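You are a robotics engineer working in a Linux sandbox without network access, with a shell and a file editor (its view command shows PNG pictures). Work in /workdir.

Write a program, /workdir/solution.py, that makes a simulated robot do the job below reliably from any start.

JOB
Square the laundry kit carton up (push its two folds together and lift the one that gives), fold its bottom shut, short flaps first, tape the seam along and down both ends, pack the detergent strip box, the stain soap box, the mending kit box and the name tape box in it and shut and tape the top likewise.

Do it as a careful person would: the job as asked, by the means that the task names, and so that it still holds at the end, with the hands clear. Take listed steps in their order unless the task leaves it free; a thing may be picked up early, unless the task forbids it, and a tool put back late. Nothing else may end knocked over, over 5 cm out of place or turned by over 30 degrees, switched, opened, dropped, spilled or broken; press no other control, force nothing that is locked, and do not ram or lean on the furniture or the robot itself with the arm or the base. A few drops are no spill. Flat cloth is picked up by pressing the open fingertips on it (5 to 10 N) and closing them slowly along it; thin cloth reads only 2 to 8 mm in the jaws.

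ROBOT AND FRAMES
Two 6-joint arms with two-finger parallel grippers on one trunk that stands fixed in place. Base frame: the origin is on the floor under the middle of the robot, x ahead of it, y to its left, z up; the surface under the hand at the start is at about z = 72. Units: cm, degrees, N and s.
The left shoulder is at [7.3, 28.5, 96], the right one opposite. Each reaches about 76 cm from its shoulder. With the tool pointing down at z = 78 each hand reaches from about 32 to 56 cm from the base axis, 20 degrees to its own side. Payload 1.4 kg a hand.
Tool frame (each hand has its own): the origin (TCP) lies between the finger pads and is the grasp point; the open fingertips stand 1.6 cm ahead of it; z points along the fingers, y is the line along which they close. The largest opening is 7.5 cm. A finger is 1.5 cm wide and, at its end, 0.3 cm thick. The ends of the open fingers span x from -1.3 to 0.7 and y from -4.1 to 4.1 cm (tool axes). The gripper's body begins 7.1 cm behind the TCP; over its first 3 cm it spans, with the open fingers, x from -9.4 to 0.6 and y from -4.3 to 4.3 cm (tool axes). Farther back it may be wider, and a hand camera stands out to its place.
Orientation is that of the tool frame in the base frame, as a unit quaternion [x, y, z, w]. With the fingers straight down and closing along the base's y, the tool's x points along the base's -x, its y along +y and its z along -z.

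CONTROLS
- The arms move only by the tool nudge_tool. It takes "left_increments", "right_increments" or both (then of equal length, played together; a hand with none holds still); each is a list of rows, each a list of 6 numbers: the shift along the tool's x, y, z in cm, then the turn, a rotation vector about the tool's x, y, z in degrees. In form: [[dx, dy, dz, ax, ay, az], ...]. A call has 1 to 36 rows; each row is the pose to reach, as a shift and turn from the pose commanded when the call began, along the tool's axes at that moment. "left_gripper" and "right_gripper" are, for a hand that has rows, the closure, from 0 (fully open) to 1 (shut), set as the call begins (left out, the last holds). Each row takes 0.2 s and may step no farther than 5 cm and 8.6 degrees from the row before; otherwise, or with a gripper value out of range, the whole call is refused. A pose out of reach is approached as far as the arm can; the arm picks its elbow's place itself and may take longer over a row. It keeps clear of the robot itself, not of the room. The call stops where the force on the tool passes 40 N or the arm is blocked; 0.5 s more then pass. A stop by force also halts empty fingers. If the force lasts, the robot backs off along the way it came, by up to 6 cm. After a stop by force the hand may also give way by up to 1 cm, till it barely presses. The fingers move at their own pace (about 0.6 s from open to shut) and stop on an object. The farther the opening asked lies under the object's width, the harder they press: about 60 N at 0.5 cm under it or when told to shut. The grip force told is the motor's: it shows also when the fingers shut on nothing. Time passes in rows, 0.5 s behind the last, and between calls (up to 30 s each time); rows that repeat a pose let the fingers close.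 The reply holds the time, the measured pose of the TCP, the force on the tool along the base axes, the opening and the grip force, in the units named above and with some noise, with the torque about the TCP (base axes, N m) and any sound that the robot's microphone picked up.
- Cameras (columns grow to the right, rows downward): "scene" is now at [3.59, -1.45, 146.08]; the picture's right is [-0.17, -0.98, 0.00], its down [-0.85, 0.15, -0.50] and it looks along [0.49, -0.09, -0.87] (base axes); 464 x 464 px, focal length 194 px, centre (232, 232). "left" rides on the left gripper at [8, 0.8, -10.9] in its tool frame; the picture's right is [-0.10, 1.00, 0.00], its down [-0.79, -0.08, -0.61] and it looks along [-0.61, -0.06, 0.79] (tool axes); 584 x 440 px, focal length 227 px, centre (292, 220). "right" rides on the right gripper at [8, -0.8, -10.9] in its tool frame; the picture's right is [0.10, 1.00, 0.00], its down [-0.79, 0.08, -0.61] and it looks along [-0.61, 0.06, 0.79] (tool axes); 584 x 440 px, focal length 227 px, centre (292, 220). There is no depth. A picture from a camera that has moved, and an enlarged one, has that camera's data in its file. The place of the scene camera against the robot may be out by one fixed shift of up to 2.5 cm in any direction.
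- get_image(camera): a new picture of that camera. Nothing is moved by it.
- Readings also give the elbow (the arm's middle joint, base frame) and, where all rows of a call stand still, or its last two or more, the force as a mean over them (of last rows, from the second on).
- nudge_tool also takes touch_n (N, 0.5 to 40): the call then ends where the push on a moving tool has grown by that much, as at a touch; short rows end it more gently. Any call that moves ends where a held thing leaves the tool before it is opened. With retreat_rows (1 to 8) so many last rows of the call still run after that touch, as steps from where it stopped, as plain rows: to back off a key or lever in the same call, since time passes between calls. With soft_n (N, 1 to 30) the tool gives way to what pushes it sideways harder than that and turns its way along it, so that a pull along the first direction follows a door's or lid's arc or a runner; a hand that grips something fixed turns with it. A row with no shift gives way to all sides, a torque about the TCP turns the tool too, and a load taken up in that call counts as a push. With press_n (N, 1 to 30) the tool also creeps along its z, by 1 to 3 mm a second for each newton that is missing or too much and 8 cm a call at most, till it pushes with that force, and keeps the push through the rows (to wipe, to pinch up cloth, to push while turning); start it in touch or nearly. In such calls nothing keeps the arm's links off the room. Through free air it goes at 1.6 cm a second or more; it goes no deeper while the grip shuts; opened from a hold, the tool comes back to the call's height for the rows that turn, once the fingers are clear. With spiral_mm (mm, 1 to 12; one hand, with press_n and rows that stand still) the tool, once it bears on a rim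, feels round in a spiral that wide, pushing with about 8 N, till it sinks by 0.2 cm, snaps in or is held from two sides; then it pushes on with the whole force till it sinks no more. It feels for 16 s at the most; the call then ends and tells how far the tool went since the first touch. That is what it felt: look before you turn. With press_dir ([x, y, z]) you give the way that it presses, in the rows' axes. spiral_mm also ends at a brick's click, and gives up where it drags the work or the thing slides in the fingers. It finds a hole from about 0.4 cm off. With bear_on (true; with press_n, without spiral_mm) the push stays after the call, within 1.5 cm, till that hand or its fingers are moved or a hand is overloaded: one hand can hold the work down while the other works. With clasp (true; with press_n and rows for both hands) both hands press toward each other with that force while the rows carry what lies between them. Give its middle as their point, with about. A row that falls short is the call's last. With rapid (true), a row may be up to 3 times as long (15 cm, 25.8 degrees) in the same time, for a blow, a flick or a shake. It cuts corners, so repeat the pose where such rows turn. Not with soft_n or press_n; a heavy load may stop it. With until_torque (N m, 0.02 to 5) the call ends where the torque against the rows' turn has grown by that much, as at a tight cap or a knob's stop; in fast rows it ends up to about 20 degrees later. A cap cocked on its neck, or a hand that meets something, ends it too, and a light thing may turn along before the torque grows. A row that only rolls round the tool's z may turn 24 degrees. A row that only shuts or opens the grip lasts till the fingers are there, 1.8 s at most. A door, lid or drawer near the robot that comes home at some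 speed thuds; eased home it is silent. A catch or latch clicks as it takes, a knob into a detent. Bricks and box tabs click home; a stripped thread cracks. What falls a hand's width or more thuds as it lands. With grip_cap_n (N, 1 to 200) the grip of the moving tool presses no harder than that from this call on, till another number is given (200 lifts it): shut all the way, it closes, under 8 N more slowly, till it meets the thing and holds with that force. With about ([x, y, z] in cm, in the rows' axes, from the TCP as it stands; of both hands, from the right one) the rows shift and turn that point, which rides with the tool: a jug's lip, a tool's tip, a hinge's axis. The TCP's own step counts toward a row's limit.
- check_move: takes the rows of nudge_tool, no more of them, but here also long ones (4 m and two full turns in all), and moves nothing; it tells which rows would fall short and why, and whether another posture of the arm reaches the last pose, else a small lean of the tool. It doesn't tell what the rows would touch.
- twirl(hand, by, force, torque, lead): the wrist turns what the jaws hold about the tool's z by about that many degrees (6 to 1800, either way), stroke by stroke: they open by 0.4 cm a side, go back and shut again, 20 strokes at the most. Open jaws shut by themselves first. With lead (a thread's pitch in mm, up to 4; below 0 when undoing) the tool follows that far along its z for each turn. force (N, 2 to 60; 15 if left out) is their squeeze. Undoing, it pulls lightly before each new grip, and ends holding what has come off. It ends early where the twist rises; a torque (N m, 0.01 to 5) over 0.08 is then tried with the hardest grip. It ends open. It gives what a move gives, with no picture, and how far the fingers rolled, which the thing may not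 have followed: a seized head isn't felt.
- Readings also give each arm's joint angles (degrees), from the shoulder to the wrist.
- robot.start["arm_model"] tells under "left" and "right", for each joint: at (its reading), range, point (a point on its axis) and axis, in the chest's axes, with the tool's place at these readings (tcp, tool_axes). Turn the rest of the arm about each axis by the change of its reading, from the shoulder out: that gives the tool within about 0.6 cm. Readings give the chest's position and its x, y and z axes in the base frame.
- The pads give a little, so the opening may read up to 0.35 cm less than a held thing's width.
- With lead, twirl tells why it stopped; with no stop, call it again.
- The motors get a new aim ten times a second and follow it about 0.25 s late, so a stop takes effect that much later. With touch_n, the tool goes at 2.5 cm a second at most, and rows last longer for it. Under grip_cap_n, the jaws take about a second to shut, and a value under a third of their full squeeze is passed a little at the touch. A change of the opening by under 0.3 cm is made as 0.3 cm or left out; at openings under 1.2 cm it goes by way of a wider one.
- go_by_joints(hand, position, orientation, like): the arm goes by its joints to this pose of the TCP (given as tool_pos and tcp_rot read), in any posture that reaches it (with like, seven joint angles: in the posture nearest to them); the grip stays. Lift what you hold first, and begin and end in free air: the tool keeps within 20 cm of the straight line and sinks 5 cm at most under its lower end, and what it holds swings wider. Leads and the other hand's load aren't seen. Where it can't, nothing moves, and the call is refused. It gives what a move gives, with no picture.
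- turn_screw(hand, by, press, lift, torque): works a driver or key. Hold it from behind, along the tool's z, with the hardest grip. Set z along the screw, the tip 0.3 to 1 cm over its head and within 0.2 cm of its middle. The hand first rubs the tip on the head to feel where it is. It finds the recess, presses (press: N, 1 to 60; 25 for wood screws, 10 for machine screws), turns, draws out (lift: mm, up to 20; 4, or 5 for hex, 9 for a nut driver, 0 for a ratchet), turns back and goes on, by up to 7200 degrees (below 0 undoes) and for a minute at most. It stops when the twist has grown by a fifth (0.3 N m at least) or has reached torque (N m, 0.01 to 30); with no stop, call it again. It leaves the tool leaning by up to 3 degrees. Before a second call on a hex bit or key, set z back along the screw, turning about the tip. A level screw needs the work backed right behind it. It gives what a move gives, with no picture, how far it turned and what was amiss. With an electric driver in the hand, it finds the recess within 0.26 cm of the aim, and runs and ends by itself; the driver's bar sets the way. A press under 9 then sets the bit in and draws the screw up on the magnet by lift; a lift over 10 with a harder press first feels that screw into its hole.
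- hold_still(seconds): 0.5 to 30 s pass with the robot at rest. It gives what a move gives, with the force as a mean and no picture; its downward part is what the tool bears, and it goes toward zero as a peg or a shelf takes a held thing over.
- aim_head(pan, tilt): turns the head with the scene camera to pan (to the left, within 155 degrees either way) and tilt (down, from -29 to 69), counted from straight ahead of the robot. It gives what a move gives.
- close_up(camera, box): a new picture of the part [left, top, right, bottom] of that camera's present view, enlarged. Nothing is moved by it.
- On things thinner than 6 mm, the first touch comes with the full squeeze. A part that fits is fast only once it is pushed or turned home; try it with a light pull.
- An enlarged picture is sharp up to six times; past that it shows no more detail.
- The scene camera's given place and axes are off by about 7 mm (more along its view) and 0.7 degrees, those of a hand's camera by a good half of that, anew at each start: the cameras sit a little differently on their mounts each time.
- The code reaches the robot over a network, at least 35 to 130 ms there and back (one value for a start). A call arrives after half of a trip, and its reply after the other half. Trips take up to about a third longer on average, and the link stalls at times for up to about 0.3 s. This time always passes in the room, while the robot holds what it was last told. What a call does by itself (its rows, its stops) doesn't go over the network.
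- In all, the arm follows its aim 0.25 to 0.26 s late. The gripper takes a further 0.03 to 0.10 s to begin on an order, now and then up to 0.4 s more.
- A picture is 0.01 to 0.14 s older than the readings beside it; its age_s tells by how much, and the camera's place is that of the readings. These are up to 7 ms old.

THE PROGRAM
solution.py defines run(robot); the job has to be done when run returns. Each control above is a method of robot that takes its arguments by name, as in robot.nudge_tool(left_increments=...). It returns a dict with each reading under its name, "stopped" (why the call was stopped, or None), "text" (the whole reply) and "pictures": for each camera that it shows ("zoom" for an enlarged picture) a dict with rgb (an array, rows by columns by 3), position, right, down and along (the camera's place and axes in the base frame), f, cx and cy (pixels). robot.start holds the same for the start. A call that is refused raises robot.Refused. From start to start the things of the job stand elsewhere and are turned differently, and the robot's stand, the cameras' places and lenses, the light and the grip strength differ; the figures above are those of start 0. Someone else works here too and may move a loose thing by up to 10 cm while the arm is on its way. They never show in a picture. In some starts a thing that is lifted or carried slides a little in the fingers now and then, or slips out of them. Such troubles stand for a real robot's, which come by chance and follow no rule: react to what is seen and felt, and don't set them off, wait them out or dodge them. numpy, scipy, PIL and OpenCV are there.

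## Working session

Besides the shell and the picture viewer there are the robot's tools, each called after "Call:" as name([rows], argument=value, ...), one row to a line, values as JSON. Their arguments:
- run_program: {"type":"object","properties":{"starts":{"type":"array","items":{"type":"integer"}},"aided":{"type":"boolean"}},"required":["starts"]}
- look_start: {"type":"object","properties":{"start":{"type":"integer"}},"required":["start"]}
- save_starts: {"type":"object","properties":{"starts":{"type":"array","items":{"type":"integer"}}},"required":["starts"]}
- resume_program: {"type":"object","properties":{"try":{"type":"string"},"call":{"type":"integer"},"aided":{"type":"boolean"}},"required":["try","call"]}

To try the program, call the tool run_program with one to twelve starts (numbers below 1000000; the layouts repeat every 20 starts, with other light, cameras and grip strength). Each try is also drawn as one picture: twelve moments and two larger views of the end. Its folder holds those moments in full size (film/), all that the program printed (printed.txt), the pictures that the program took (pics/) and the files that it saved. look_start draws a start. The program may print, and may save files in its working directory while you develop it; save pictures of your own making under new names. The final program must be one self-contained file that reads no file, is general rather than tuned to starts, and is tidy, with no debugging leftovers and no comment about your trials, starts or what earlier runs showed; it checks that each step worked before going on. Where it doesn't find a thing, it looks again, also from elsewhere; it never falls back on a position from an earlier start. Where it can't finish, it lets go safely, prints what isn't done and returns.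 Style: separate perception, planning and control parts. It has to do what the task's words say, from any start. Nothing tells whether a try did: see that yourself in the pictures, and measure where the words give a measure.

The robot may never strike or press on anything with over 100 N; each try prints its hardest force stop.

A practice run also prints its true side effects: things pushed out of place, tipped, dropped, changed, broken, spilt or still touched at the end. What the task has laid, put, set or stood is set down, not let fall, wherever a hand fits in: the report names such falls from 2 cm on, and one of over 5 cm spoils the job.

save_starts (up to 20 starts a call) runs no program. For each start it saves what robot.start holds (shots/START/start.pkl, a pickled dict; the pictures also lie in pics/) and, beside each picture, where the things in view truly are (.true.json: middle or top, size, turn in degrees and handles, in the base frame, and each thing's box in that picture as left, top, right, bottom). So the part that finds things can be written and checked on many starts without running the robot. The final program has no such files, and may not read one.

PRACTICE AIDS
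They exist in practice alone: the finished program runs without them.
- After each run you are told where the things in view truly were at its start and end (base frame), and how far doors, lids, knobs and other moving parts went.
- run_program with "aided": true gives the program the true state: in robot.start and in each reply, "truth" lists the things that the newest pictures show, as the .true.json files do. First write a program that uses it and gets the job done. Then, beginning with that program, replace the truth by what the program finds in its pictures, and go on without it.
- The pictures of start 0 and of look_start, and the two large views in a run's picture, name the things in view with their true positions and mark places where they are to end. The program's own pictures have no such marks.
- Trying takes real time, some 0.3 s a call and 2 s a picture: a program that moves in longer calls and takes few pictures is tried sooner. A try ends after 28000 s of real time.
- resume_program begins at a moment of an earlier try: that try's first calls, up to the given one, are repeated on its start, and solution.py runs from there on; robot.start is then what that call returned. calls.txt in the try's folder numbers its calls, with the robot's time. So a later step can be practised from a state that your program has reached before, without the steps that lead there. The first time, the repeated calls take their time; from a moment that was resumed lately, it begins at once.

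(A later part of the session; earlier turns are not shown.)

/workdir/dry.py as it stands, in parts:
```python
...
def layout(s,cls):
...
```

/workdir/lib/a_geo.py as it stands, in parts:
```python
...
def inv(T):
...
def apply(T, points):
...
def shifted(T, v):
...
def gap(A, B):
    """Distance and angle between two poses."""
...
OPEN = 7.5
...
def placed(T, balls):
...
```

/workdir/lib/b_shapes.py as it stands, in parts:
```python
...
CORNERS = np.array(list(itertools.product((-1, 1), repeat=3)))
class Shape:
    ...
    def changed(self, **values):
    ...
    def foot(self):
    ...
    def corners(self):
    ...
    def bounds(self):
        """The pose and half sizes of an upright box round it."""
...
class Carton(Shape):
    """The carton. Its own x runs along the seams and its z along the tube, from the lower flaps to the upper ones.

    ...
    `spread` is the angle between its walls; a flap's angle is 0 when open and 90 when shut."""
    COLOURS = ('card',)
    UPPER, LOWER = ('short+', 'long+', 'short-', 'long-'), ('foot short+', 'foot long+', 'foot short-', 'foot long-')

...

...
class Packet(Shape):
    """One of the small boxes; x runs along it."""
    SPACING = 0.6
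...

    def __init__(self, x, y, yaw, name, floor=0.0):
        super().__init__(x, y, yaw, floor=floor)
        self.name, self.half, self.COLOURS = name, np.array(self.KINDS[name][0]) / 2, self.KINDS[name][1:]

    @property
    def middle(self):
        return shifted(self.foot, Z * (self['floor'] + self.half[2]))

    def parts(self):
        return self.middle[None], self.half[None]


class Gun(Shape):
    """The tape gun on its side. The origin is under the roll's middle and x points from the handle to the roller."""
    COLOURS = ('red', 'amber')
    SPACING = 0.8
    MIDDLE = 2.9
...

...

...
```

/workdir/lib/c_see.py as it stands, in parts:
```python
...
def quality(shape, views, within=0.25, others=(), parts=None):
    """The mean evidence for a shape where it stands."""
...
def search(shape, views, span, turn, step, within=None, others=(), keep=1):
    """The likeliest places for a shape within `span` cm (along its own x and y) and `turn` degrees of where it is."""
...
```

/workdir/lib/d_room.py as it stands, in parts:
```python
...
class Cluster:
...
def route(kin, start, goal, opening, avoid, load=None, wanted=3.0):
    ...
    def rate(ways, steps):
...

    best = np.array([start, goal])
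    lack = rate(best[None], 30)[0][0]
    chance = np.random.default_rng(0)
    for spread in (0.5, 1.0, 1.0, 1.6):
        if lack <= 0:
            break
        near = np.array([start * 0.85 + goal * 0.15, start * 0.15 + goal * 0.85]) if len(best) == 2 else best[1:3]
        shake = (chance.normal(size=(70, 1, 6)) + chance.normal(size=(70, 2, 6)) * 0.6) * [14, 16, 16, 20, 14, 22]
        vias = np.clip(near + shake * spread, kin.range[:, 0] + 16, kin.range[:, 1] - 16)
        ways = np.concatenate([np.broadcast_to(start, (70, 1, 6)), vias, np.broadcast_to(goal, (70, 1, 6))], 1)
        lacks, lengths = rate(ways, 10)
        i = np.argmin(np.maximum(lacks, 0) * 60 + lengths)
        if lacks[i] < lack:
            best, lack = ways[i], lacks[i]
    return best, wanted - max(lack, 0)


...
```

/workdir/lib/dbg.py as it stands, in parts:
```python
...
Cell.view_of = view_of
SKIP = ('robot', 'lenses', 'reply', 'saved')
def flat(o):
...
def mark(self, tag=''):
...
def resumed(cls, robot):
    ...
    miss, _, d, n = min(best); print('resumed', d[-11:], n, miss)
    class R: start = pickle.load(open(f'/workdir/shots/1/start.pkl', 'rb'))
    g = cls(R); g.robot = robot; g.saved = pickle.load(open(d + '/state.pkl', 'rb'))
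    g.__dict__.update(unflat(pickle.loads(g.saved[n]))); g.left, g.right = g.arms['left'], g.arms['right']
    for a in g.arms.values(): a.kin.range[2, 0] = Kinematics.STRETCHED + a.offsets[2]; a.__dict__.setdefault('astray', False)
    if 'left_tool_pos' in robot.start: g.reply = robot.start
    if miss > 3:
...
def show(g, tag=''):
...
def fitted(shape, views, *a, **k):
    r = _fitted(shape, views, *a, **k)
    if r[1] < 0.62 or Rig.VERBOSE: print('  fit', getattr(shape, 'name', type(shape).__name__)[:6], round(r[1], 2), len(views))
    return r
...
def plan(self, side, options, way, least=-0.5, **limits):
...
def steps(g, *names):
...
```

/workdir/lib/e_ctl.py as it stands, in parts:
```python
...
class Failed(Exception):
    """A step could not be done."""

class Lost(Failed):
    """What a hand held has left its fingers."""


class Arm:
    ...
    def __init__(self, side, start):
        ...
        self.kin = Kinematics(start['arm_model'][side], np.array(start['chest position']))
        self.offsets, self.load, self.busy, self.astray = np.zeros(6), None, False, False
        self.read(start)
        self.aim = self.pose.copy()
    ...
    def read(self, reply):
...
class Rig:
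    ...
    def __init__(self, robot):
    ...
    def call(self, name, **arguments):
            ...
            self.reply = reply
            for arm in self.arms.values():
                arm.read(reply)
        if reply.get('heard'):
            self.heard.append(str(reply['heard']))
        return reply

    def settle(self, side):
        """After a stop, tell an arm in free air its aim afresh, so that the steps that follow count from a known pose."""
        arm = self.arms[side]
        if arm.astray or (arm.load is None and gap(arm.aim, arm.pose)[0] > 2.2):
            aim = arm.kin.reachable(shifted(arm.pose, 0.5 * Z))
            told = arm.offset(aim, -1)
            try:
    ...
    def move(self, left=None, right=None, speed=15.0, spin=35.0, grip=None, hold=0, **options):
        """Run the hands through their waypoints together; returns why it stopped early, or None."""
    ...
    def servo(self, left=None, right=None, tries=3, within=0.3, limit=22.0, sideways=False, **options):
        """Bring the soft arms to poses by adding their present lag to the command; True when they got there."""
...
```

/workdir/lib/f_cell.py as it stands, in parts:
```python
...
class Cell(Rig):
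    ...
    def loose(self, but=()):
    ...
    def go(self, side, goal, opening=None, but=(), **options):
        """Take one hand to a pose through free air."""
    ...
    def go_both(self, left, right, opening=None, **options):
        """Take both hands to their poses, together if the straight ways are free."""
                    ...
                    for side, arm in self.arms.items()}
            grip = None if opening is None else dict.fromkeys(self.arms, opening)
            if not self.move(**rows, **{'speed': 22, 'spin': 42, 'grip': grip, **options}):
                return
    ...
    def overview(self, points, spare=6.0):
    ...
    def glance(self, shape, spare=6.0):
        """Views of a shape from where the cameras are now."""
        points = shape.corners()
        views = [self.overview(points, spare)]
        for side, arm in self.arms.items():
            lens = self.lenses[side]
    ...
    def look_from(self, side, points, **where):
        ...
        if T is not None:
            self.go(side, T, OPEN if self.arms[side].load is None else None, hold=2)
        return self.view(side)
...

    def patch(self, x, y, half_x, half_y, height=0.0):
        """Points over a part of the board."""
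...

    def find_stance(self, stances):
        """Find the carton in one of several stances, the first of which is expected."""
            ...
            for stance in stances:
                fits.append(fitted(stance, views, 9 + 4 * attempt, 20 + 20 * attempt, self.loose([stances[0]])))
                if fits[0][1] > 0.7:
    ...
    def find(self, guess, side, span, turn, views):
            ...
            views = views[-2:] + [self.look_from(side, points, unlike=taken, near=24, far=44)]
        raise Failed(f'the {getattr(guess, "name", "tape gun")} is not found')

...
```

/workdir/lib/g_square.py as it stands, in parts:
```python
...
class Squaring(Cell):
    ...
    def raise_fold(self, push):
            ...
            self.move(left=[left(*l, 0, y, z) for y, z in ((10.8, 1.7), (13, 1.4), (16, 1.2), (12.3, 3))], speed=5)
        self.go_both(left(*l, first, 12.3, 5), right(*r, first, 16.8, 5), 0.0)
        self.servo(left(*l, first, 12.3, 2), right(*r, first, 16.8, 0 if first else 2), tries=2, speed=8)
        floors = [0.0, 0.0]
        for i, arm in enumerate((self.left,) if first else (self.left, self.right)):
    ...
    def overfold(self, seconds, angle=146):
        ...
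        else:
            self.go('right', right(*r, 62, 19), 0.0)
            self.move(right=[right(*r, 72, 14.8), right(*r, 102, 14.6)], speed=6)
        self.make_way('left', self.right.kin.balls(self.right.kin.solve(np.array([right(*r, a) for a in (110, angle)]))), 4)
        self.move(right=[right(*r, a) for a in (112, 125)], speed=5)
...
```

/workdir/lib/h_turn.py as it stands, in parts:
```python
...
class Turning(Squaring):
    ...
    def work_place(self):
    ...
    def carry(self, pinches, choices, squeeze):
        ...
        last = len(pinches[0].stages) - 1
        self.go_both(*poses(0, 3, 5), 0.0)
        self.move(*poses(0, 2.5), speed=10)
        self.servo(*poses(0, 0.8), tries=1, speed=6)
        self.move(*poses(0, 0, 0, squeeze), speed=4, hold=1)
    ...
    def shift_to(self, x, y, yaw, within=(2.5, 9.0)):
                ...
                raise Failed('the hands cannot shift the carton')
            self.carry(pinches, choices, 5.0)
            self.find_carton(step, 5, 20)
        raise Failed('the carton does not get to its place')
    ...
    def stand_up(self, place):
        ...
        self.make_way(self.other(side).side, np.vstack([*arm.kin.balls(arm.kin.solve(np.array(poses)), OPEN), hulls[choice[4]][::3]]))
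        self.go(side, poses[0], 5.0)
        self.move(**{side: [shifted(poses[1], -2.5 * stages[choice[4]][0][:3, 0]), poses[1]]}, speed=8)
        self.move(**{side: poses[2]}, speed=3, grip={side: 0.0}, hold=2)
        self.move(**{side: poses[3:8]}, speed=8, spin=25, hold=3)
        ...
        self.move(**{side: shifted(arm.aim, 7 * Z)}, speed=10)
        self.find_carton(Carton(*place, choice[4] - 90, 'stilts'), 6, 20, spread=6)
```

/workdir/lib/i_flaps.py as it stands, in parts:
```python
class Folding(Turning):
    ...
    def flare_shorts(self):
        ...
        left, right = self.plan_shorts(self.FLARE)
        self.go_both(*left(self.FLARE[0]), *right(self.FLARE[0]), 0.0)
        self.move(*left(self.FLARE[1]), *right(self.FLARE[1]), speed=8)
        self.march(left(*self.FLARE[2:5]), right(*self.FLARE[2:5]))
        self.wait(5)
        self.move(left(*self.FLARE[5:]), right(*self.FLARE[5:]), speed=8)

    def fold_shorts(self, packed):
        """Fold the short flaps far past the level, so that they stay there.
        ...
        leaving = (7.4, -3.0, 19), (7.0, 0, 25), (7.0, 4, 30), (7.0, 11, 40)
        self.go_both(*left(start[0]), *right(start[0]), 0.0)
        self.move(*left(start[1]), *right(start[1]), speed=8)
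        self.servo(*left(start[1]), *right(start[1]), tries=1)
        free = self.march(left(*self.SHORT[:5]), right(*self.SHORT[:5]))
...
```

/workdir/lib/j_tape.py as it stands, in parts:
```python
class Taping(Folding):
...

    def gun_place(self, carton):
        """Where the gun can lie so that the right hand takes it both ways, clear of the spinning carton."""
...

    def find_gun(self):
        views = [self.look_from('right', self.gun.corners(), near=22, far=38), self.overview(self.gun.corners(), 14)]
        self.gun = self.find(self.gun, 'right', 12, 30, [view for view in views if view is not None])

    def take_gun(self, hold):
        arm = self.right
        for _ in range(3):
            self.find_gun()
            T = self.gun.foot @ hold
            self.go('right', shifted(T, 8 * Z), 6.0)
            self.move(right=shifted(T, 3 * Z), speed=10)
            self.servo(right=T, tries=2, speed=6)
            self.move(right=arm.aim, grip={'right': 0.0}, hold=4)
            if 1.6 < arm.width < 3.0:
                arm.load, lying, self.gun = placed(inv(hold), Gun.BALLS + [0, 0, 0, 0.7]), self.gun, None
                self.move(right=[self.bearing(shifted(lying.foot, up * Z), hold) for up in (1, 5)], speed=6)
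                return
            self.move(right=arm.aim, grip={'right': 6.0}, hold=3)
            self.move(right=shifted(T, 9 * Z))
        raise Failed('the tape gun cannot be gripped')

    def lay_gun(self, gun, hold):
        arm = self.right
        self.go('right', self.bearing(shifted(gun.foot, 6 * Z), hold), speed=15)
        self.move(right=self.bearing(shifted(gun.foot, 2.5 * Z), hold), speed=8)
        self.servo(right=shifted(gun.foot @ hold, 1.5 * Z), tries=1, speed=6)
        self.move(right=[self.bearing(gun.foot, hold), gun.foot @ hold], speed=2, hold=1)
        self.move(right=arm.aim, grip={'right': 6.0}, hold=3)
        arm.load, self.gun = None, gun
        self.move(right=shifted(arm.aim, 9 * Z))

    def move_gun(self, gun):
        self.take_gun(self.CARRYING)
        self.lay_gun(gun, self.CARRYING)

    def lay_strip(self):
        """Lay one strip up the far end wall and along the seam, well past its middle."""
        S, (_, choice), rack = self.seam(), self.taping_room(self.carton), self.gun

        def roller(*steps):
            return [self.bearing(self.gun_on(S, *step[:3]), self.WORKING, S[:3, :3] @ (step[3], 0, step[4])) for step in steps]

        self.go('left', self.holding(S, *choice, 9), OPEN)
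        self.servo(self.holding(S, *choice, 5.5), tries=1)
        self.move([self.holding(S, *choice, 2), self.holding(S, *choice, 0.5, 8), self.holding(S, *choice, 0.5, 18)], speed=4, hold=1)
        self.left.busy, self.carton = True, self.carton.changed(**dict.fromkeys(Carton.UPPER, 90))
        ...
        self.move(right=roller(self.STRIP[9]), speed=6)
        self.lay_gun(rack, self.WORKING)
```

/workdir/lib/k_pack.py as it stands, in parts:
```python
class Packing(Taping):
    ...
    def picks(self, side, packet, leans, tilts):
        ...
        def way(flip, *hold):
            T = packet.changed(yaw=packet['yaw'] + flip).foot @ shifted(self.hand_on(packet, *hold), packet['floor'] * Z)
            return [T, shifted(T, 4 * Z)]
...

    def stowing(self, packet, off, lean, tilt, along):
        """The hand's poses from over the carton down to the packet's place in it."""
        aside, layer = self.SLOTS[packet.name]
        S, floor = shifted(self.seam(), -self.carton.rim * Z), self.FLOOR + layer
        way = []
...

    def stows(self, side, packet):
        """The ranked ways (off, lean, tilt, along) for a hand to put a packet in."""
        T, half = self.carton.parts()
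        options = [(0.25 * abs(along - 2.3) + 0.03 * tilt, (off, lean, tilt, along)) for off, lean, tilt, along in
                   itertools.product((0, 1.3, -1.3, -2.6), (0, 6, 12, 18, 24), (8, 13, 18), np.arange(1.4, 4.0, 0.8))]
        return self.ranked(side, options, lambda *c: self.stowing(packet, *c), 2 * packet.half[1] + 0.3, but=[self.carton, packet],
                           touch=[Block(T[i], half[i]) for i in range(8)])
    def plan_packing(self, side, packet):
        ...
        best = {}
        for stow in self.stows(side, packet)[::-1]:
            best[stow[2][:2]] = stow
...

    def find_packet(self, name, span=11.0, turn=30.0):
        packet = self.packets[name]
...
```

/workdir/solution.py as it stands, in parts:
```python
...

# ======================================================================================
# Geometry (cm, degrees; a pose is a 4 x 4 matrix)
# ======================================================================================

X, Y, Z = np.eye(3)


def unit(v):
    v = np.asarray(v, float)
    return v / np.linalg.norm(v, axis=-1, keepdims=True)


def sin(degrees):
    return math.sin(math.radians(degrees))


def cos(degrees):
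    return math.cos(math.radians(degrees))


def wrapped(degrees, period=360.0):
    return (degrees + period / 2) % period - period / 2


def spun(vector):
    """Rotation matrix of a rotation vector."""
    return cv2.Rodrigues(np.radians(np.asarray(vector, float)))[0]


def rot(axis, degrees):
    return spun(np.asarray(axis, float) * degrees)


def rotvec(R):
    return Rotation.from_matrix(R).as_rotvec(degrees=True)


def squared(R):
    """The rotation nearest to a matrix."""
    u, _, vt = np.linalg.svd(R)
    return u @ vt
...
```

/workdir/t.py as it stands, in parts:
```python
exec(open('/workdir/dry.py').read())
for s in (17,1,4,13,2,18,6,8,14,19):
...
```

View /workdir/v/m.png

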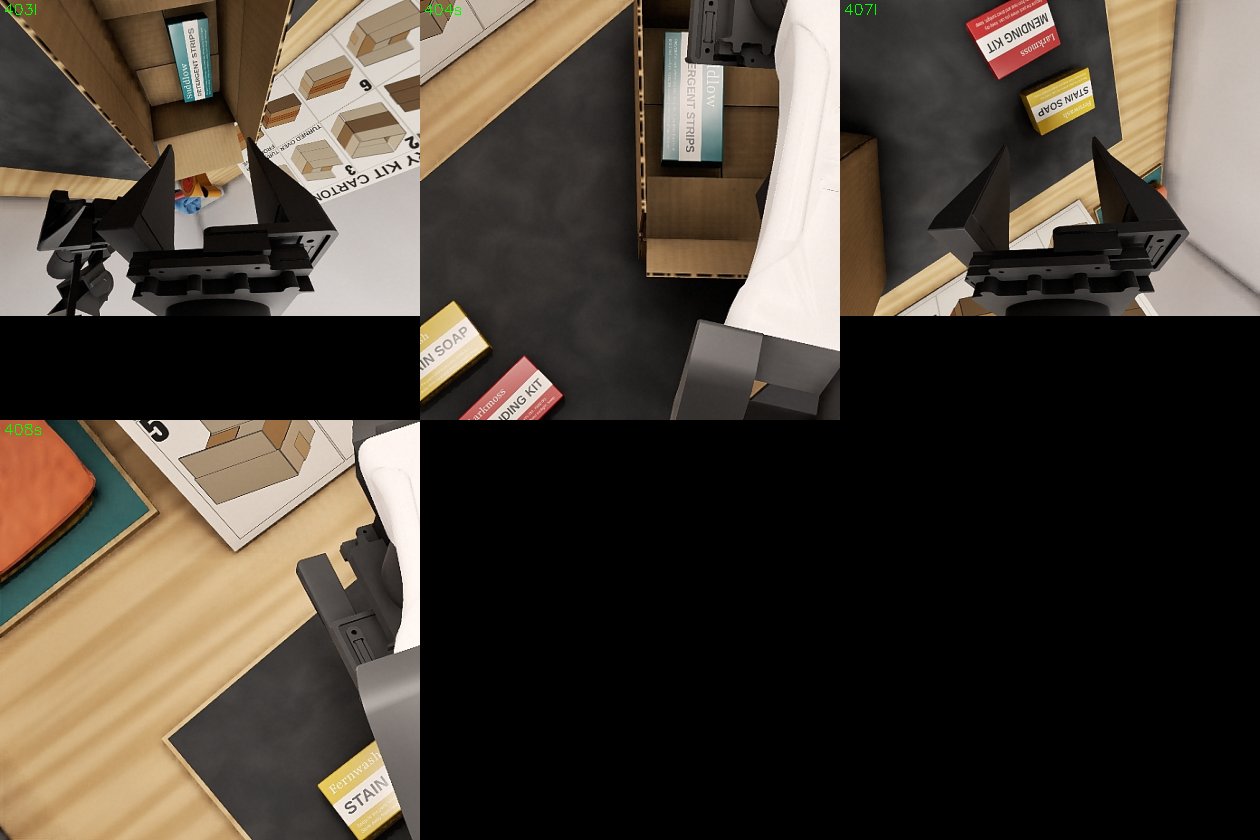

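```bash
cd /workdir; cp -r lib lib_bak10; ls shots | tr '\n' ' '; cat dry.py; python3 - <<'E'
def sub(p,a,b,n=1):
    s=open(p).read(); assert s.count(a)>=1,(p,a); open(p,'w').write(s.replace(a,b) if n==0 else s.replace(a,b,n))
# ---- control
p='lib/e_ctl.py'
sub(p,'''class Lost(Failed):
    """What a hand held has left its fingers."""
''','''class Upset(Failed):
    """A step has to be begun afresh: a thing was moved, has slipped or was in the way."""
''')
sub(p,'''        self.offsets, self.load, self.busy, self.astray = np.zeros(6), None, False, False
''','''        self.offsets, self.busy, self.astray = np.zeros(6), False, False
        self.held, self.hold, self.load = None, None, None  # the thing as it lay, the hand's pose on it, balls that fill it
''')
sub(p,'''        for arm in self.arms.values():
            if arm.load is not None and arm.side not in grip and arm.width < 1.0:
                arm.load = None
                raise Lost(f'what the {arm.side} hand held has slipped out')
''','''        for arm in self.arms.values():
            gone = f'({arm.side} hand): the held thing left' in str(reply['stopped'])
            if arm.load is not None and (gone or arm.width < 1.0):
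                arm.load = None
                raise Upset(f'the {arm.held.name} has slipped out of the fingers')
''')
# ---- shapes
p='lib/b_shapes.py'
sub(p,'''    COLOURS = ('card',)
''','''    name, COLOURS = 'carton', ('card',)
''')
sub(p,'''    COLOURS = ('red', 'amber')
''','''    name, COLOURS = 'tape gun', ('red', 'amber')
''')
sub(p,'''    """One of the small boxes; x runs along it."""''','''    """One of the small boxes; x runs along it, and `up` tells which of its length, width and height points up."""''')
sub(p,'''    def __init__(self, x, y, yaw, name, floor=0.0):
        super().__init__(x, y, yaw, floor=floor)
        self.name, self.half, self.COLOURS = name, np.array(self.KINDS[name][0]) / 2, self.KINDS[name][1:]

    @property
    def middle(self):
        return shifted(self.foot, Z * (self['floor'] + self.half[2]))

    def parts(self):
        return self.middle[None], self.half[None]
''','''    def __init__(self, x, y, yaw, name, up=2):
        super().__init__(x, y, yaw)
        size, colour = self.KINDS[name]
        self.name, self.up, self.half, self.COLOURS = name, up, np.append(np.delete(size, up), size[up]) / 2, (colour,)

    def parts(self):
        return shifted(self.foot, Z * self.half[2])[None], self.half[None]
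''')
# ---- routes
p='lib/d_room.py'
sub(p,'''    best = np.array([start, goal])
    lack = rate(best[None], 30)[0][0]
    chance = np.random.default_rng(0)
    for spread in (0.5, 1.0, 1.0, 1.6):
        if lack <= 0:
            break
        near = np.array([start * 0.85 + goal * 0.15, start * 0.15 + goal * 0.85]) if len(best) == 2 else best[1:3]
        shake = (chance.normal(size=(70, 1, 6)) + chance.normal(size=(70, 2, 6)) * 0.6) * [14, 16, 16, 20, 14, 22]
        vias = np.clip(near + shake * spread, kin.range[:, 0] + 16, kin.range[:, 1] - 16)
        ways = np.concatenate([np.broadcast_to(start, (70, 1, 6)), vias, np.broadcast_to(goal, (70, 1, 6))], 1)
        lacks, lengths = rate(ways, 10)
        i = np.argmin(np.maximum(lacks, 0) * 60 + lengths)
        if lacks[i] < lack:
            best, lack = ways[i], lacks[i]
    return best, wanted - max(lack, 0)
''','''    best = straight = np.linspace(start, goal, 4)
    (lack,), (length,) = rate(best[None], 10)
    if lack <= 0:
        return best[::3], wanted
    chance = np.random.default_rng(0)
    for spread in (0.5, 1.0, 1.0, 1.6, 0, 0):
        ways = np.tile(best, (60, 1, 1))
        if lack > 0 and spread:
            shake = (chance.normal(size=(60, 1, 6)) + chance.normal(size=(60, 2, 6)) * 0.6) * [14, 16, 16, 20, 14, 22]
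            ways[:, 1:3] = np.clip(best[1:3] + shake * spread, kin.range[:, 0] + 16, kin.range[:, 1] - 16)
        else:
            ways += (straight - best) * chance.uniform(size=ways.shape) ** 3
        lacks, lengths = rate(ways, 10)
        costs = np.maximum(lacks, 0) * 60 + lengths
        i = np.argmin(costs)
        if costs[i] < max(lack, 0) * 60 + length:
            best, lack, length = ways[i], lacks[i], lengths[i]
    return best, wanted - max(lack, 0)
''')
# ---- cell
p='lib/f_cell.py'
sub(p,'''        arm = self.arms[side]
        width = arm.width if opening is None else max(opening, arm.width)
''','''        arm = self.arms[side]
        opening = opening if arm.load is None else None
        width = arm.width if opening is None else max(opening, arm.width)
''')
sub(p,'''            grip = None if opening is None else dict.fromkeys(self.arms, opening)
''','''            grip = {side: opening for side, arm in self.arms.items() if opening is not None and arm.load is None}
''')
sub(p,'''            self.go(side, T, OPEN if self.arms[side].load is None else None, hold=2)''','''            self.go(side, T, OPEN, hold=2)''')
sub(p,'''        points = shape.corners()
        views = [self.overview(points, spare)]
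''','''        views, (T, half) = [self.overview(shape.corners(), spare)], shape.bounds()
        points = apply(T, np.vstack([CORNERS, 0.5 * CORNERS]) * half)
''')
sub(p,'''    def patch(self,''','''    def confirm(self, thing):
        """Look once more just before touching a thing, in case someone has moved it."""
        views, others = self.glance(thing, 12), self.loose([thing])
        here = quality(thing, views, 0.7, others)
        if here < 0.75:
            found = search(search(thing, views, 11, 25, thing.SPACING * 1.3, others=others)[0], views, 1.5, 6, 0.5, others=others)[0]
            there = quality(found, views, 0.7, others)
            print('  confirm', thing.name, round(here, 2), round(there, 2), np.round(gap(found.foot, thing.foot), 1), len(views))
            if gap(found.foot, thing.foot)[0] > 2 and there > max(here + 0.12, 0.5):
                thing.values.update(found.values)
                raise Upset(f'the {thing.name} has been moved')

    def patch(self,''')
sub(p,'''{getattr(guess, "name", "tape gun")}''','''{guess.name}''')
# ---- squaring
p='lib/g_square.py'
sub(p,'''right(*r, first, 16.8, 5), 0.0)
''','''right(*r, first, 16.8, 5), 0.0)
        self.confirm(self.carton)
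''')
sub(p,'''            self.go('right', right(*r, 62, 19), 0.0)
''','''            self.go('right', right(*r, 62, 19), 0.0)
            self.confirm(self.carton)
''')
# ---- turning
p='lib/h_turn.py'
sub(p,'''        self.go_both(*poses(0, 3, 5), 0.0)
''','''        self.go_both(*poses(0, 3, 5), 0.0)
        self.confirm(self.carton)
''')
sub(p,'''            self.carry(pinches, choices, 5.0)
''','''            self.carry(pinches, choices, 5.0 if self.packets else 8.0)
''')
sub(p,'''        self.go(side, poses[0], 5.0)
''','''        self.go(side, poses[0], 5.0)
        self.confirm(lying)
''')
sub(p,'''        self.find_carton(Carton(*place, choice[4] - 90, 'stilts'), 6, 20, spread=6)
''','''        self.find_stance([Carton(*place, choice[4] - 90, 'stilts'), lying, lying.changed(x=place[0], y=place[1], yaw=choice[4] + 90)], spread=6)
        if self.carton.stance == 'lying':
            raise Upset('the carton has fallen back')
''')
p='lib/f_cell.py'
sub(p,'''    def find_stance(self, stances):''','''    def find_stance(self, stances, **doubts):''')
sub(p,'''20 + 20 * attempt, self.loose([stances[0]])))''','''20 + 20 * attempt, self.loose([stances[0]]), **doubts))''')
# ---- flaps
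p='lib/i_flaps.py'
sub(p,'''*right(self.FLARE[0]), 0.0)
''','''*right(self.FLARE[0]), 0.0)
        self.confirm(self.carton)
''')
sub(p,'''        self.move(left(*self.FLARE[5:]), right(*self.FLARE[5:]), speed=8)
''','''        self.move(left(*self.FLARE[5:]), right(*self.FLARE[5:]), speed=8)
        self.find_flaps(-28, 0)
''')
sub(p,'''*right(start[0]), 0.0)
''','''*right(start[0]), 0.0)
        self.confirm(self.carton)
''')
# ---- taping
p='lib/j_tape.py'
s=open(p).read()
a=s.index("    def gun_place(self"); b=s.index("    def lay_strip(self")
s=s[:a]+'''    def taping_spot(self):
        """The carton where it is best taped, with room to spin it."""
        middle = self.work_place()
        spots = [self.carton.changed(x=middle[0] + x, y=middle[1] + y, yaw=yaw)
                 for x in (0, -2.5, 2.5) for y in (0, -3, -6, 3) for yaw in (-42, -50, -58, -66)]

        def merit(spot):
            spinning = min(self.clearance(spot.changed(yaw=yaw)) for yaw in range(0, 180, 30))
            return min(self.taping_room(spot)[0], 3.0) + min(spinning, 2.5) - 0.08 * math.dist(middle, spot.foot[:2, 3])

        return max(spots, key=merit)

'''+s[a:s.index("    def find_gun(self")]+'''    def find_gun(self):
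        points = apply(self.gun.bounds()[0], CORNERS * (self.gun.bounds()[1] + [2, 3, 0]))
        views = [self.look_from('right', points, near=22, far=38), self.overview(points, 12)]
        self.gun = self.find(self.gun, 'right', 12, 30, [view for view in views if view is not None])

    def take_gun(self, hold):
        arm = self.right
        self.find_gun()
        T = self.gun.foot @ hold
        self.go('right', shifted(T, 8 * Z), 6.0)
        self.confirm(self.gun)
        self.move(right=shifted(T, 3 * Z), speed=10)
        self.servo(right=T, tries=2, speed=6)
        self.move(right=arm.aim, grip={'right': 0.0}, hold=4)
        if not 1.6 < arm.width < 3.0:
            self.release('right', 6.0, shifted(T, 9 * Z))
            raise Upset('the tape gun was not gripped')
        arm.held, arm.hold, arm.load, self.gun = self.gun, hold, placed(inv(hold), Gun.BALLS + [0, 0, 0, 0.7]), None
        self.move(right=[self.bearing(shifted(arm.held.foot, up * Z), hold) for up in (1, 5)], speed=6)

    def release(self, side, opening, way):
        arm = self.arms[side]
        arm.held, arm.load = None, None
        self.move(**{side: arm.aim}, grip={side: opening}, grip_cap_n=200, hold=3)
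        self.move(**{side: way}, speed=10)

    def lay_gun(self, gun):
        hold = self.right.hold
        self.go('right', self.bearing(shifted(gun.foot, 6 * Z), hold), speed=15)
        self.move(right=self.bearing(shifted(gun.foot, 2.5 * Z), hold), speed=8)
        self.servo(right=shifted(gun.foot @ hold, 1.5 * Z), tries=1, speed=6)
        self.move(right=[self.bearing(gun.foot, hold), gun.foot @ hold], speed=2, hold=1)
        self.gun = gun.changed()
        self.release('right', 6.0, shifted(self.right.aim, 9 * Z))

    def move_gun(self, goal):
        """Bring the gun to a place, and see that it lies there."""
        for _ in range(3):
            distance, angle = gap(self.gun.foot, goal.foot)
            if distance < 2.0 and angle < 8:
                return
            self.take_gun(self.CARRYING)
            self.lay_gun(goal)
            self.find_gun()
        raise Failed('the tape gun does not get to its place')

'''+s[b:]
s=s.replace("S, (_, choice), rack = self.seam(), self.taping_room(self.carton), self.gun","S, (_, choice) = self.seam(), self.taping_room(self.carton)")
s=s.replace("self.lay_gun(rack, self.WORKING)","self.lay_gun(self.right.held)")
s=s.replace("""        self.go('left', self.holding(S, *choice, 9), OPEN)
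""","""        self.go('left', self.holding(S, *choice, 9), OPEN)
        self.confirm(self.carton)
""")
s+='''
    def tape_end(self, spot, yaw, rack):
        """Turn one end of the carton away from the robot and tape the seam from there."""
        self.move_gun(rack)
        self.shift_to(spot['x'], spot['y'], yaw)
        self.lay_strip()
        self.find_flaps(90, 88)
        if min(self.carton['long+'], self.carton['long-']) < 78:
            raise Upset('the tape does not hold the flaps')
'''
open(p,'w').write(s)
E
```

```text
0 1 10 11 12 13 14 15 16 17 18 19 2 20 21 22 23 24 25 26 27 28 29 3 30 31 32 33 34 35 36 37 38 39 4 5 6 7 8 9 exec(open('/workdir/off.py').read())
for f in sorted(glob.glob('/workdir/lib/[g-m]_*.py')): exec(open(f).read())
def layout(s,cls):
    class R: start=pickle.load(open(f'/workdir/shots/{s}/start.pkl','rb'))
    T={}
    for k in (s,s+20):
      for f in glob.glob(f'/workdir/shots/{k}/pics/*.true.json'):
        j=json.load(open(f)); j=j if isinstance(j,list) else j.get('things',j)
        for t in j: T[t['name']]=t
    g=cls(R); b=T['black work board']; g.board=Board(*b['centre'][:2],b['yaw']+90); g.margin=0
    g.gun=Gun(*apply(g.board.foot,[4.05,-32.05,0])[:2],g.board['yaw'])
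    g.packets={n:Packet(*T[n]['centre'][:2],T[n]['yaw'],n) for n in Packet.KINDS if n in T}
    x,y,_=apply(g.board.foot,[-1,1,0]); g.carton=Carton(x,y,g.board['yaw']+90,'lying')
    return g
```

```bash
cd /workdir; python3 - <<'E'
def sub(p,a,b,n=1):
    s=open(p).read(); assert s.count(a)>=1,(p,a); open(p,'w').write(s.replace(a,b) if n==0 else s.replace(a,b,n))
p='lib/j_tape.py'
sub(p,"    def lay_strip(self):","    def lay_strip(self, rack):")
sub(p,"self.lay_gun(self.right.held)","self.lay_gun(rack)")
sub(p,"        self.lay_strip()","        self.lay_strip(rack)")
sub(p,"distance < 2.0 and angle < 8","distance < 2.8 and angle < 12")
sub(p,"""        T = self.gun.foot @ hold
        self.go('right', shifted(T, 8 * Z), 6.0)
""","""        T = self.gun.foot @ hold
        if self.ranked('right', variants(), lambda: [T, shifted(T, 8 * Z)], 6.0, but=[self.gun])[0][1] < -1.0:
            raise Upset('the tape gun cannot be taken where it lies')
        self.go('right', shifted(T, 8 * Z), 6.0)
""")
p='lib/k_pack.py'
s=open(p).read()
s=s.replace("T = packet.changed(yaw=packet['yaw'] + flip).foot @ shifted(self.hand_on(packet, *hold), packet['floor'] * Z)","T = packet.changed(yaw=packet['yaw'] + flip).foot @ self.hand_on(packet, *hold)")
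s=s.replace('''    def stowing(self, packet, off, lean, tilt, along):''','''    def stowing(self, carton, packet, off, lean, tilt, along):''')
s=s.replace("shifted(self.seam(), -self.carton.rim * Z)","shifted(self.seam(carton), -carton.rim * Z)")
s=s.replace("def stows(self, side, packet):","def stows(self, side, carton, packet):").replace("T, half = self.carton.parts()","T, half = carton.parts()")
s=s.replace("lambda *c: self.stowing(packet, *c)","lambda *c: self.stowing(carton, packet, *c)").replace("self.stows(side, packet)[::-1]","self.stows(side, self.carton, packet)[::-1]")
s=s[:s.index("    def find_packet(self")]+'''    def packing_spot(self):
        """The hand that packs, and the carton where that hand reaches into it best."""
        middle, plans = self.work_place(), []
        flared = self.carton.changed(**{'short+': -28, 'short-': -28})
        side = 'left'
        for x, y, yaw in itertools.product((-1, 1.5), (3, 0, 6), (-38, -30, -45)):
            spot = flared.changed(x=middle[0] + x, y=middle[1] + y, yaw=yaw)
            rooms = [self.stows(side, spot, Packet(0, 0, 0, name))[0][1] for name in list(Packet.KINDS)[:2]]
            plans.append((min(*rooms, 2.0) + min(self.clearance(spot), 3.0) - 0.001 * len(plans), side, spot))
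        return max(plans, key=lambda plan: plan[0])[1:]

    def find_packet(self, name):
        """Find a packet near where it was last known, whichever side of it is up; None if it is not there."""
        last, views = self.packets[name], []
        others = self.loose([last])
        for attempt in range(4):
            side = min(self.arms, key=lambda side: np.linalg.norm(self.arms[side].kin.base - last.foot[:2, 3]) + 8 * (side == 'right'))
            points = apply(last.foot, CORNERS * (last.half + np.array([1, 1, 0]) * (5 + 4 * attempt)))
            taken = [view.posture for view in views if view.camera == side]
            fresh = self.look_from(side, points, unlike=taken, near=22 + 4 * attempt, far=36 + 5 * attempt), self.overview(points, 6 + 5 * attempt)
            views, fits = views[-2:] + [view for view in fresh if view is not None], []
            for up in (2, 1, 0):
                fits.append(fitted(Packet(last['x'], last['y'], last['yaw'], name, up), views, 12 + 7 * attempt, 90, others))
                if fits[0][1] > 0.62:
                    break
            found, rating = max(fits, key=lambda fit: fit[1])
            if rating > 0.55 - 0.05 * attempt:
                self.packets[name] = found
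                return found
        return None

    def lies_inside(self, side, name):
        """Whether a hand's camera, held over the carton, sees a packet's colour through its opening."""
        S = self.seam()
        options = variants((15, 25, 5, 35), (2, 0, 4), (11, 9.5, 13))

        def over(lean, along, up):
            return [S @ tip_at(tool_down(0, lean), [along, 0, up])]

        self.go(side, *over(*self.plan(side, options, over, -1.5, opening=OPEN, but=[self.carton])), OPEN, hold=2)
        view = self.view(side)
        opening = view.project(apply(S, [[x, y, 0] for x in np.arange(-10, 10, 0.3) for y in np.arange(-6.6, 6.7, 0.3)]))
        print('  inside', {c: round(100 * view.look_up(view.colour((c,)) * view.clear, opening).mean(), 1) for _, c in Packet.KINDS.values()})
        return view.look_up(view.colour(Packet.KINDS[name][1:]) * view.clear, opening).mean() > 0.012

    def topple(self, packet):
        """Push a packet that stands on edge over onto its face."""
        height, others = 2 * packet.half[2], self.obstacles([packet])

        def way(toward, yaw, lean):
            R, ahead = tool_down(yaw, lean), packet.foot[:3, 1] * toward
            start = packet.foot[:3, 3] + (height - 1.0) * Z - ahead * (packet.half[1] + bulge(R, ahead, 1.0))
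            return [tip_at(R, start + ahead * along + up * Z) for along, up in ((-1.5, 5), (-1.5, 0), (0.7 * height, 0), (0.7 * height, 5))]

        def crowded(toward):
            landing = np.array([[*apply(packet.foot, [0, toward * (packet.half[1] + height / 2), 1]), height / 2]])
            return max(0.0, 1 - min(other.distance(landing) for other in others))

        options = [(cost + crowded(choice[0]), choice) for cost, choice in variants((1, -1), (0, 30, -30, 60, -60), (15, 0, 30, 45))]
        side, (_, left, choice, _) = max(((side, self.ranked(side, options, way, but=[packet])[0]) for side in self.arms), key=lambda plan: plan[1][0])
        if left < -1.0:
            raise Failed(f'the {packet.name} is out of reach')
        self.go(side, way(*choice)[0], 0.0)
        self.move(**{side: way(*choice)[1:]}, speed=4)

    def take(self, side, packet, flip, *hold):
        """Grip a packet gently and lift it."""
        arm, packet = self.arms[side], packet.changed(yaw=packet['yaw'] + flip)
        T, self.packets[packet.name] = packet.foot @ self.hand_on(packet, *hold), packet
        self.go(side, shifted(T, 5.5 * Z), self.gape(packet))
        self.confirm(packet)
        self.servo(**{side: shifted(T, 3.2 * Z)}, tries=1, speed=8)
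        self.move(**{side: shifted(arm.aim, -3.2 * Z)}, speed=2.5, touch_n=7)
        if arm.tip[2] - apply(T, TIP)[2] < 0.9:
            self.move(**{side: arm.aim}, grip={side: 0.0}, grip_cap_n=self.SQUEEZE, hold=7)
        if abs(arm.width - 2 * packet.half[1]) > 0.7:
            self.release(side, OPEN, shifted(T, 7 * Z))
            raise Upset(f'the {packet.name} was not gripped')
        centres = np.linspace(-1, 1, 3)[:, None] * (packet.half[0] - packet.half[1], 0, 0) + packet.half * Z
        arm.held, arm.hold = self.packets.pop(packet.name), inv(packet.foot) @ T
        arm.load = placed(inv(arm.hold), np.column_stack([centres, np.full(3, packet.half[1] + 0.5)]))
        self.move(**{side: shifted(arm.aim, 5 * Z)}, speed=8)

    def set_down(self, side, packet):
        T = packet.foot @ self.arms[side].hold
        self.go(side, shifted(T, 4 * Z), speed=18)
        self.move(**{side: shifted(T, -1.5 * Z)}, speed=2.5, touch_n=5)
        self.packets[packet.name] = packet
        self.release(side, self.gape(packet), shifted(self.arms[side].aim, 6 * Z))

    def stow(self, side, packet, choice, short_of):
        """Lower the held packet to its place, or at most `short_of` cm short of it, and let go."""
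        arm, way = self.arms[side], self.stowing(self.carton, packet, *choice)
        self.go(side, way[0], speed=18)
        self.confirm(self.carton)
        self.servo(**{side: way[1]}, tries=1, speed=6)
        lag = arm.aim[:3, 3] - arm.pose[:3, 3]
        self.move(**{side: [shifted(T, lag) for T in way[2:-1] + [shifted(way[-1], -0.8 * Z)]]}, speed=2.5, touch_n=6)
        depth = arm.pose[2, 3] - way[-1][2, 3]
        print('  stow', np.array(choice), 'depth', round(depth, 1))
        rising = [T for T in way[::-1] if T[2, 3] > arm.pose[2, 3] + 1] or [way[0]]
        if depth > short_of:
            self.move(**{side: rising}, speed=8)
            raise Upset(f'something in the carton is in the way of the {packet.name}')
        self.packets[packet.name] = packet.changed(x=self.carton['x'], y=self.carton['y'])
        self.release(side, min(OPEN, arm.width + 1.0), rising)

    def relay(self, packet, packer):
        """Move a packet to where the packing hand takes it better."""
        side, (_, left, pick, _) = max(((side, self.picks(side, packet, range(-12, 48, 6), (0, 8, -8, 16, -16))[0]) for side in self.arms),
                                       key=lambda plan: plan[1][0])
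        if left < -1.5:
            raise Failed(f'the {packet.name} is out of reach')
        spots = [packet.changed(x=x, y=y, yaw=yaw) for yaw in range(-90, 91, 30) for x, y, _ in
                 apply(self.board.foot, [[x, y, 0] for x in range(-10, 11, 4) for y in range(-38, 39, 4)])]
        things = self.obstacles([packet])
        spots = [(0.01 * math.dist(spot.foot[:2, 3], packet.foot[:2, 3]), (spot,)) for spot in spots
                 if min(thing.distance(np.column_stack([spot.corners(), np.zeros(8)])) for thing in things) > 3]
        merits = {}
        for hand, T in ((side, self.hand_on(packet, *pick[1:])), (packer, self.hand_on(packet, 0, 12))):
            for merit, _, (spot,), _ in self.ranked(hand, spots, lambda spot: [spot.foot @ T, shifted(spot.foot @ T, 5 * Z)], OPEN, but=[packet]):
                merits[spot] = min(merits.get(spot, 99), merit)
        self.take(side, packet, *pick)
        self.set_down(side, max(merits, key=merits.get))

    def pack(self, name, side, spot):
        """Find a packet, bring it nearer if need be, and put it in the carton."""
        self.shift_to(spot['x'], spot['y'], self.carton['yaw'] + wrapped(spot['yaw'] - self.carton['yaw'], 180), (3.5, 10))
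        for attempt in range(6):
            near = math.dist(self.packets[name].foot[:2, 3], self.carton.foot[:2, 3]) < 18
            packet = None if near and self.lies_inside(side, name) else self.find_packet(name)
            if packet is None:
                if not (near and attempt) and not self.lies_inside(side, name):
                    raise Failed(f'the {name} is not found')
                del self.packets[name]
                return
            if packet.up != 2:
                self.topple(packet)
                continue
            _, left, pick, stow = self.plan_packing(side, packet)
            print('  pack', name[:5], round(left, 1), pick)
            if left < -0.3 and attempt < 2:
                self.relay(packet, side)
            else:
                self.take(side, packet, *pick)
                self.stow(side, packet, stow, min(1.9 + 0.9 * self.upsets, 3.7))
        raise Failed(f'the {name} is not packed')
'''
s=s.replace('''            packet = None if near and self.lies_inside(side, name) else self.find_packet(name)
            if packet is None:
                if not (near and attempt) and not self.lies_inside(side, name):
                    raise Failed(f'the {name} is not found')
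                del self.packets[name]
                return
''','''            inside = near and self.lies_inside(side, name)
            packet = None if inside else self.find_packet(name)
            if packet is None:
                if not (inside or self.lies_inside(side, name)):
                    raise Failed(f'the {name} is not found')
                del self.packets[name]
                return
''')
open(p,'w').write(s)
open('lib/m_job.py','w').write('''

# ======================================================================================
# The job
# ======================================================================================

class Job(Packing):
    """The steps in their order, each begun afresh after an upset."""

    def __init__(self, robot):
        super().__init__(robot)
        self.upsets, self.home = 0, None
        self.steps = [('find the things', self.begin),
                      ('square the carton up', self.square_up),
                      ('stand it on its top flaps', self.stand),
                      ('fold the bottom shut', lambda: self.fold(False)),
                      ('tape the bottom', self.tape),
                      ('turn the carton over', lambda: self.turn_over(self.work_place())),
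                      ('pack the four boxes', self.fill),
                      ('fold the top shut', lambda: self.fold(True)),
                      ('tape the top', self.tape),
                      ('put the tape gun back', lambda: self.move_gun(self.home))]

    def persist(self, step, *arguments):
        for self.upsets in range(5):
            try:
                return step(*arguments)
            except Upset as upset:
                print(f'{upset}; trying again')
                self.let_go()
                self.find_again()
        raise Failed('it went wrong too often')

    def let_go(self):
        """Lift the hands, and put what they hold back where they took it."""
        self.move(*(shifted(arm.pose, 5 * Z * (arm.busy or arm.held is not None)) for arm in self.arms.values()), speed=8)
        for side, arm in self.arms.items():
            arm.busy, arm.astray = False, True
        for side, arm in self.arms.items():
            thing = arm.held
            if thing is not None and arm.load is not None:
                try:
                    self.lay_gun(thing) if isinstance(thing, Gun) else self.set_down(side, thing)
                except Upset as upset:
                    print(upset)
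            if arm.held is not None:
                below = (arm.pose @ inv(arm.hold))[:, 3]
                fallen = thing.changed(x=below[0], y=below[1])
                if isinstance(thing, Gun):
                    self.gun = fallen
                else:
                    self.packets[thing.name] = fallen
                self.release(side, OPEN, arm.aim)

    def find_again(self):
        if self.carton.stance == 'lying' and not self.carton['short+']:
            self.find_tube(self.carton, 10, 20)
        else:
            self.find_carton(self.carton, 8, 20)

    def begin(self):
        self.survey()
        self.home = self.gun.changed()

    def stand(self):
        if self.carton['spread'] < 80:
            self.square_up()
        self.stand_up(self.work_place())

    def fold(self, packed):
        self.fold_shut(packed)

    def tape(self):
        spot = self.taping_spot()
        rack = self.gun_place(spot)
        if self.carton.stance == 'upright':
            rack = self.gun.changed()
        yaw = self.carton['yaw'] + wrapped(spot['yaw'] - self.carton['yaw'], 180)
        print('  tape', round(spot['x']), round(spot['y']), spot['yaw'], np.round(self.taping_room(spot)[0], 1), np.round(list(rack.values.values())))
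        for turn in (0, -180):
            self.persist(self.tape_end, spot, yaw + turn, rack)

    def fill(self):
        side, spot = self.packing_spot()
        print('  fill', side, round(spot['x']), round(spot['y']), spot['yaw'])
        self.persist(self.shift_to, spot['x'], spot['y'], self.carton['yaw'] + wrapped(spot['yaw'] - self.carton['yaw'], 180))
        if self.carton['short+'] > -15:
            self.persist(self.flare_shorts)
        for name in Packet.KINDS:
            if name in self.packets:
                self.persist(self.pack, name, side, spot)

    def work(self):
        try:
            while self.steps:
                self.persist(self.steps[0][1])
                del self.steps[0]
        except Failed as failure:
            print(f'Stopped: {failure}. Not done: ' + '; '.join(name for name, _ in self.steps) + '.')
            self.let_go()
''')
p='lib/dbg.py'
sub(p,"""pickle.load(open(f'/workdir/shots/1/start.pkl', 'rb'))""","""pickle.load(open(f"/workdir/shots/{int(d.split('start')[1]) % 40}/start.pkl", 'rb'))""")
sub(p,"SKIP = ('robot',","SKIP = ('steps', 'robot',")
sub(p,"a.__dict__.setdefault('astray', False)","[a.__dict__.setdefault(k, None) for k in ('astray', 'held', 'hold')]")
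sub(p,"""    if 'left_tool_pos' in robot.start: g.reply""","""    for k, v in g.packets.items(): g.packets[k] = Packet(v['x'], v['y'], v['yaw'], k)
    if 'left_tool_pos' in robot.start: g.reply""")
sub(p,"getattr(shape, 'name', type(shape).__name__)[:6], round(r[1], 2), len(views))","getattr(shape, 'name', type(shape).__name__)[:6], round(r[1], 2), len(views), getattr(shape, 'up', ''))")
open(p,'a').write('''
_persist = Job.persist
def persist(self, step, *a):
    try: return _persist(self, step, *a)
    finally:
        self.show(getattr(step, '__name__', '')[:10]); self.left_steps = len(self.steps) - (step is self.steps[0][1]); self.mark()
Job.persist = persist
def go_on(robot, left=None):
    g = resumed(Job, robot); g.steps = g.steps[-(left or g.left_steps):]
    return g
''')
E
cat > lib/x3.py <<'E'
def run(robot):
    g=go_on(robot,4); g.home=Gun(35.4,-35.6,0.7)
    g.home=Gun(*apply(g.board.foot,[4.05,-32.05,0])[:2],g.board['yaw'])
    g.work()
E
./mk a_ b_ c_ d_ e_ f_ g_ h_ i_ j_ k_ m_ dbg x3; python3 -m pyflakes solution.py 2>/dev/null | head; cat > t_spot.py <<'E'
exec(open('/workdir/dry.py').read())
import time
for s in (17,1,4,13):
    g=layout(s,Job); p=g.work_place()
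    g.carton=Carton(*p,-10,'stilts',**dict(zip(Carton.UPPER,(90,53)*2)))
    t=time.time(); sp=g.taping_spot(); r=g.gun_place(sp); print(s,p.round(),round(sp['x']),round(sp['y']),sp['yaw'],g.taping_room(sp),np.round(list(r.values.values())),round(time.time()-t,1))
    g.gun=r; g.carton=Carton(*p,-10,'upright',**dict.fromkeys(Carton.LOWER,90))
    t=time.time(); side,sp=g.packing_spot(); print('   ',side,round(sp['x']),round(sp['y']),sp['yaw'],round(time.time()-t,1))
    g.packets={}; g.carton=sp.changed(**dict(zip(Carton.UPPER,(90,53)*2))); sp=g.taping_spot(); print('   ',round(sp['x']),round(sp['y']),sp['yaw'],g.taping_room(sp),np.round(list(g.gun_place(sp).values.values())))
E
python3 t_spot.py
```

```text
17 [36. -8.] 36 -8 -42 (np.float64(4.0), (0, 45)) [ 38. -33.  33.] 0.8
    left 35 -5 -45 3.5
    36 -8 -50 (np.float64(4.0), (-10, 45)) [ 38. -33.  33.]
1 [34. -9.] 34 -9 -58 (np.float64(3.0506905432272475), (-10, 45)) [ 32. -49.   6.] 0.8
    left 33 -9 -45 3.6
    34 -9 -58 (np.float64(3.050690541791049), (-10, 45)) [ 32. -49.   6.]
4 [ 37. -10.] 37 -13 -42 (np.float64(3.049930014080367), (10, 45)) [ 45. -49.  35.] 0.8
    left 39 -7 -30 3.1
    37 -10 -66 (np.float64(3.04837144100332), (-10, 35)) [ 45. -49.  35.]
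13 [37. -9.] 37 -9 -42 (np.float64(3.5243609412713455), (0, 45)) [ 34. -50.  15.] 0.8
    left 36 -9 -45 3.2
    37 -9 -50 (np.float64(3.550470742104404), (-10, 45)) [ 34. -50.  15.]
```

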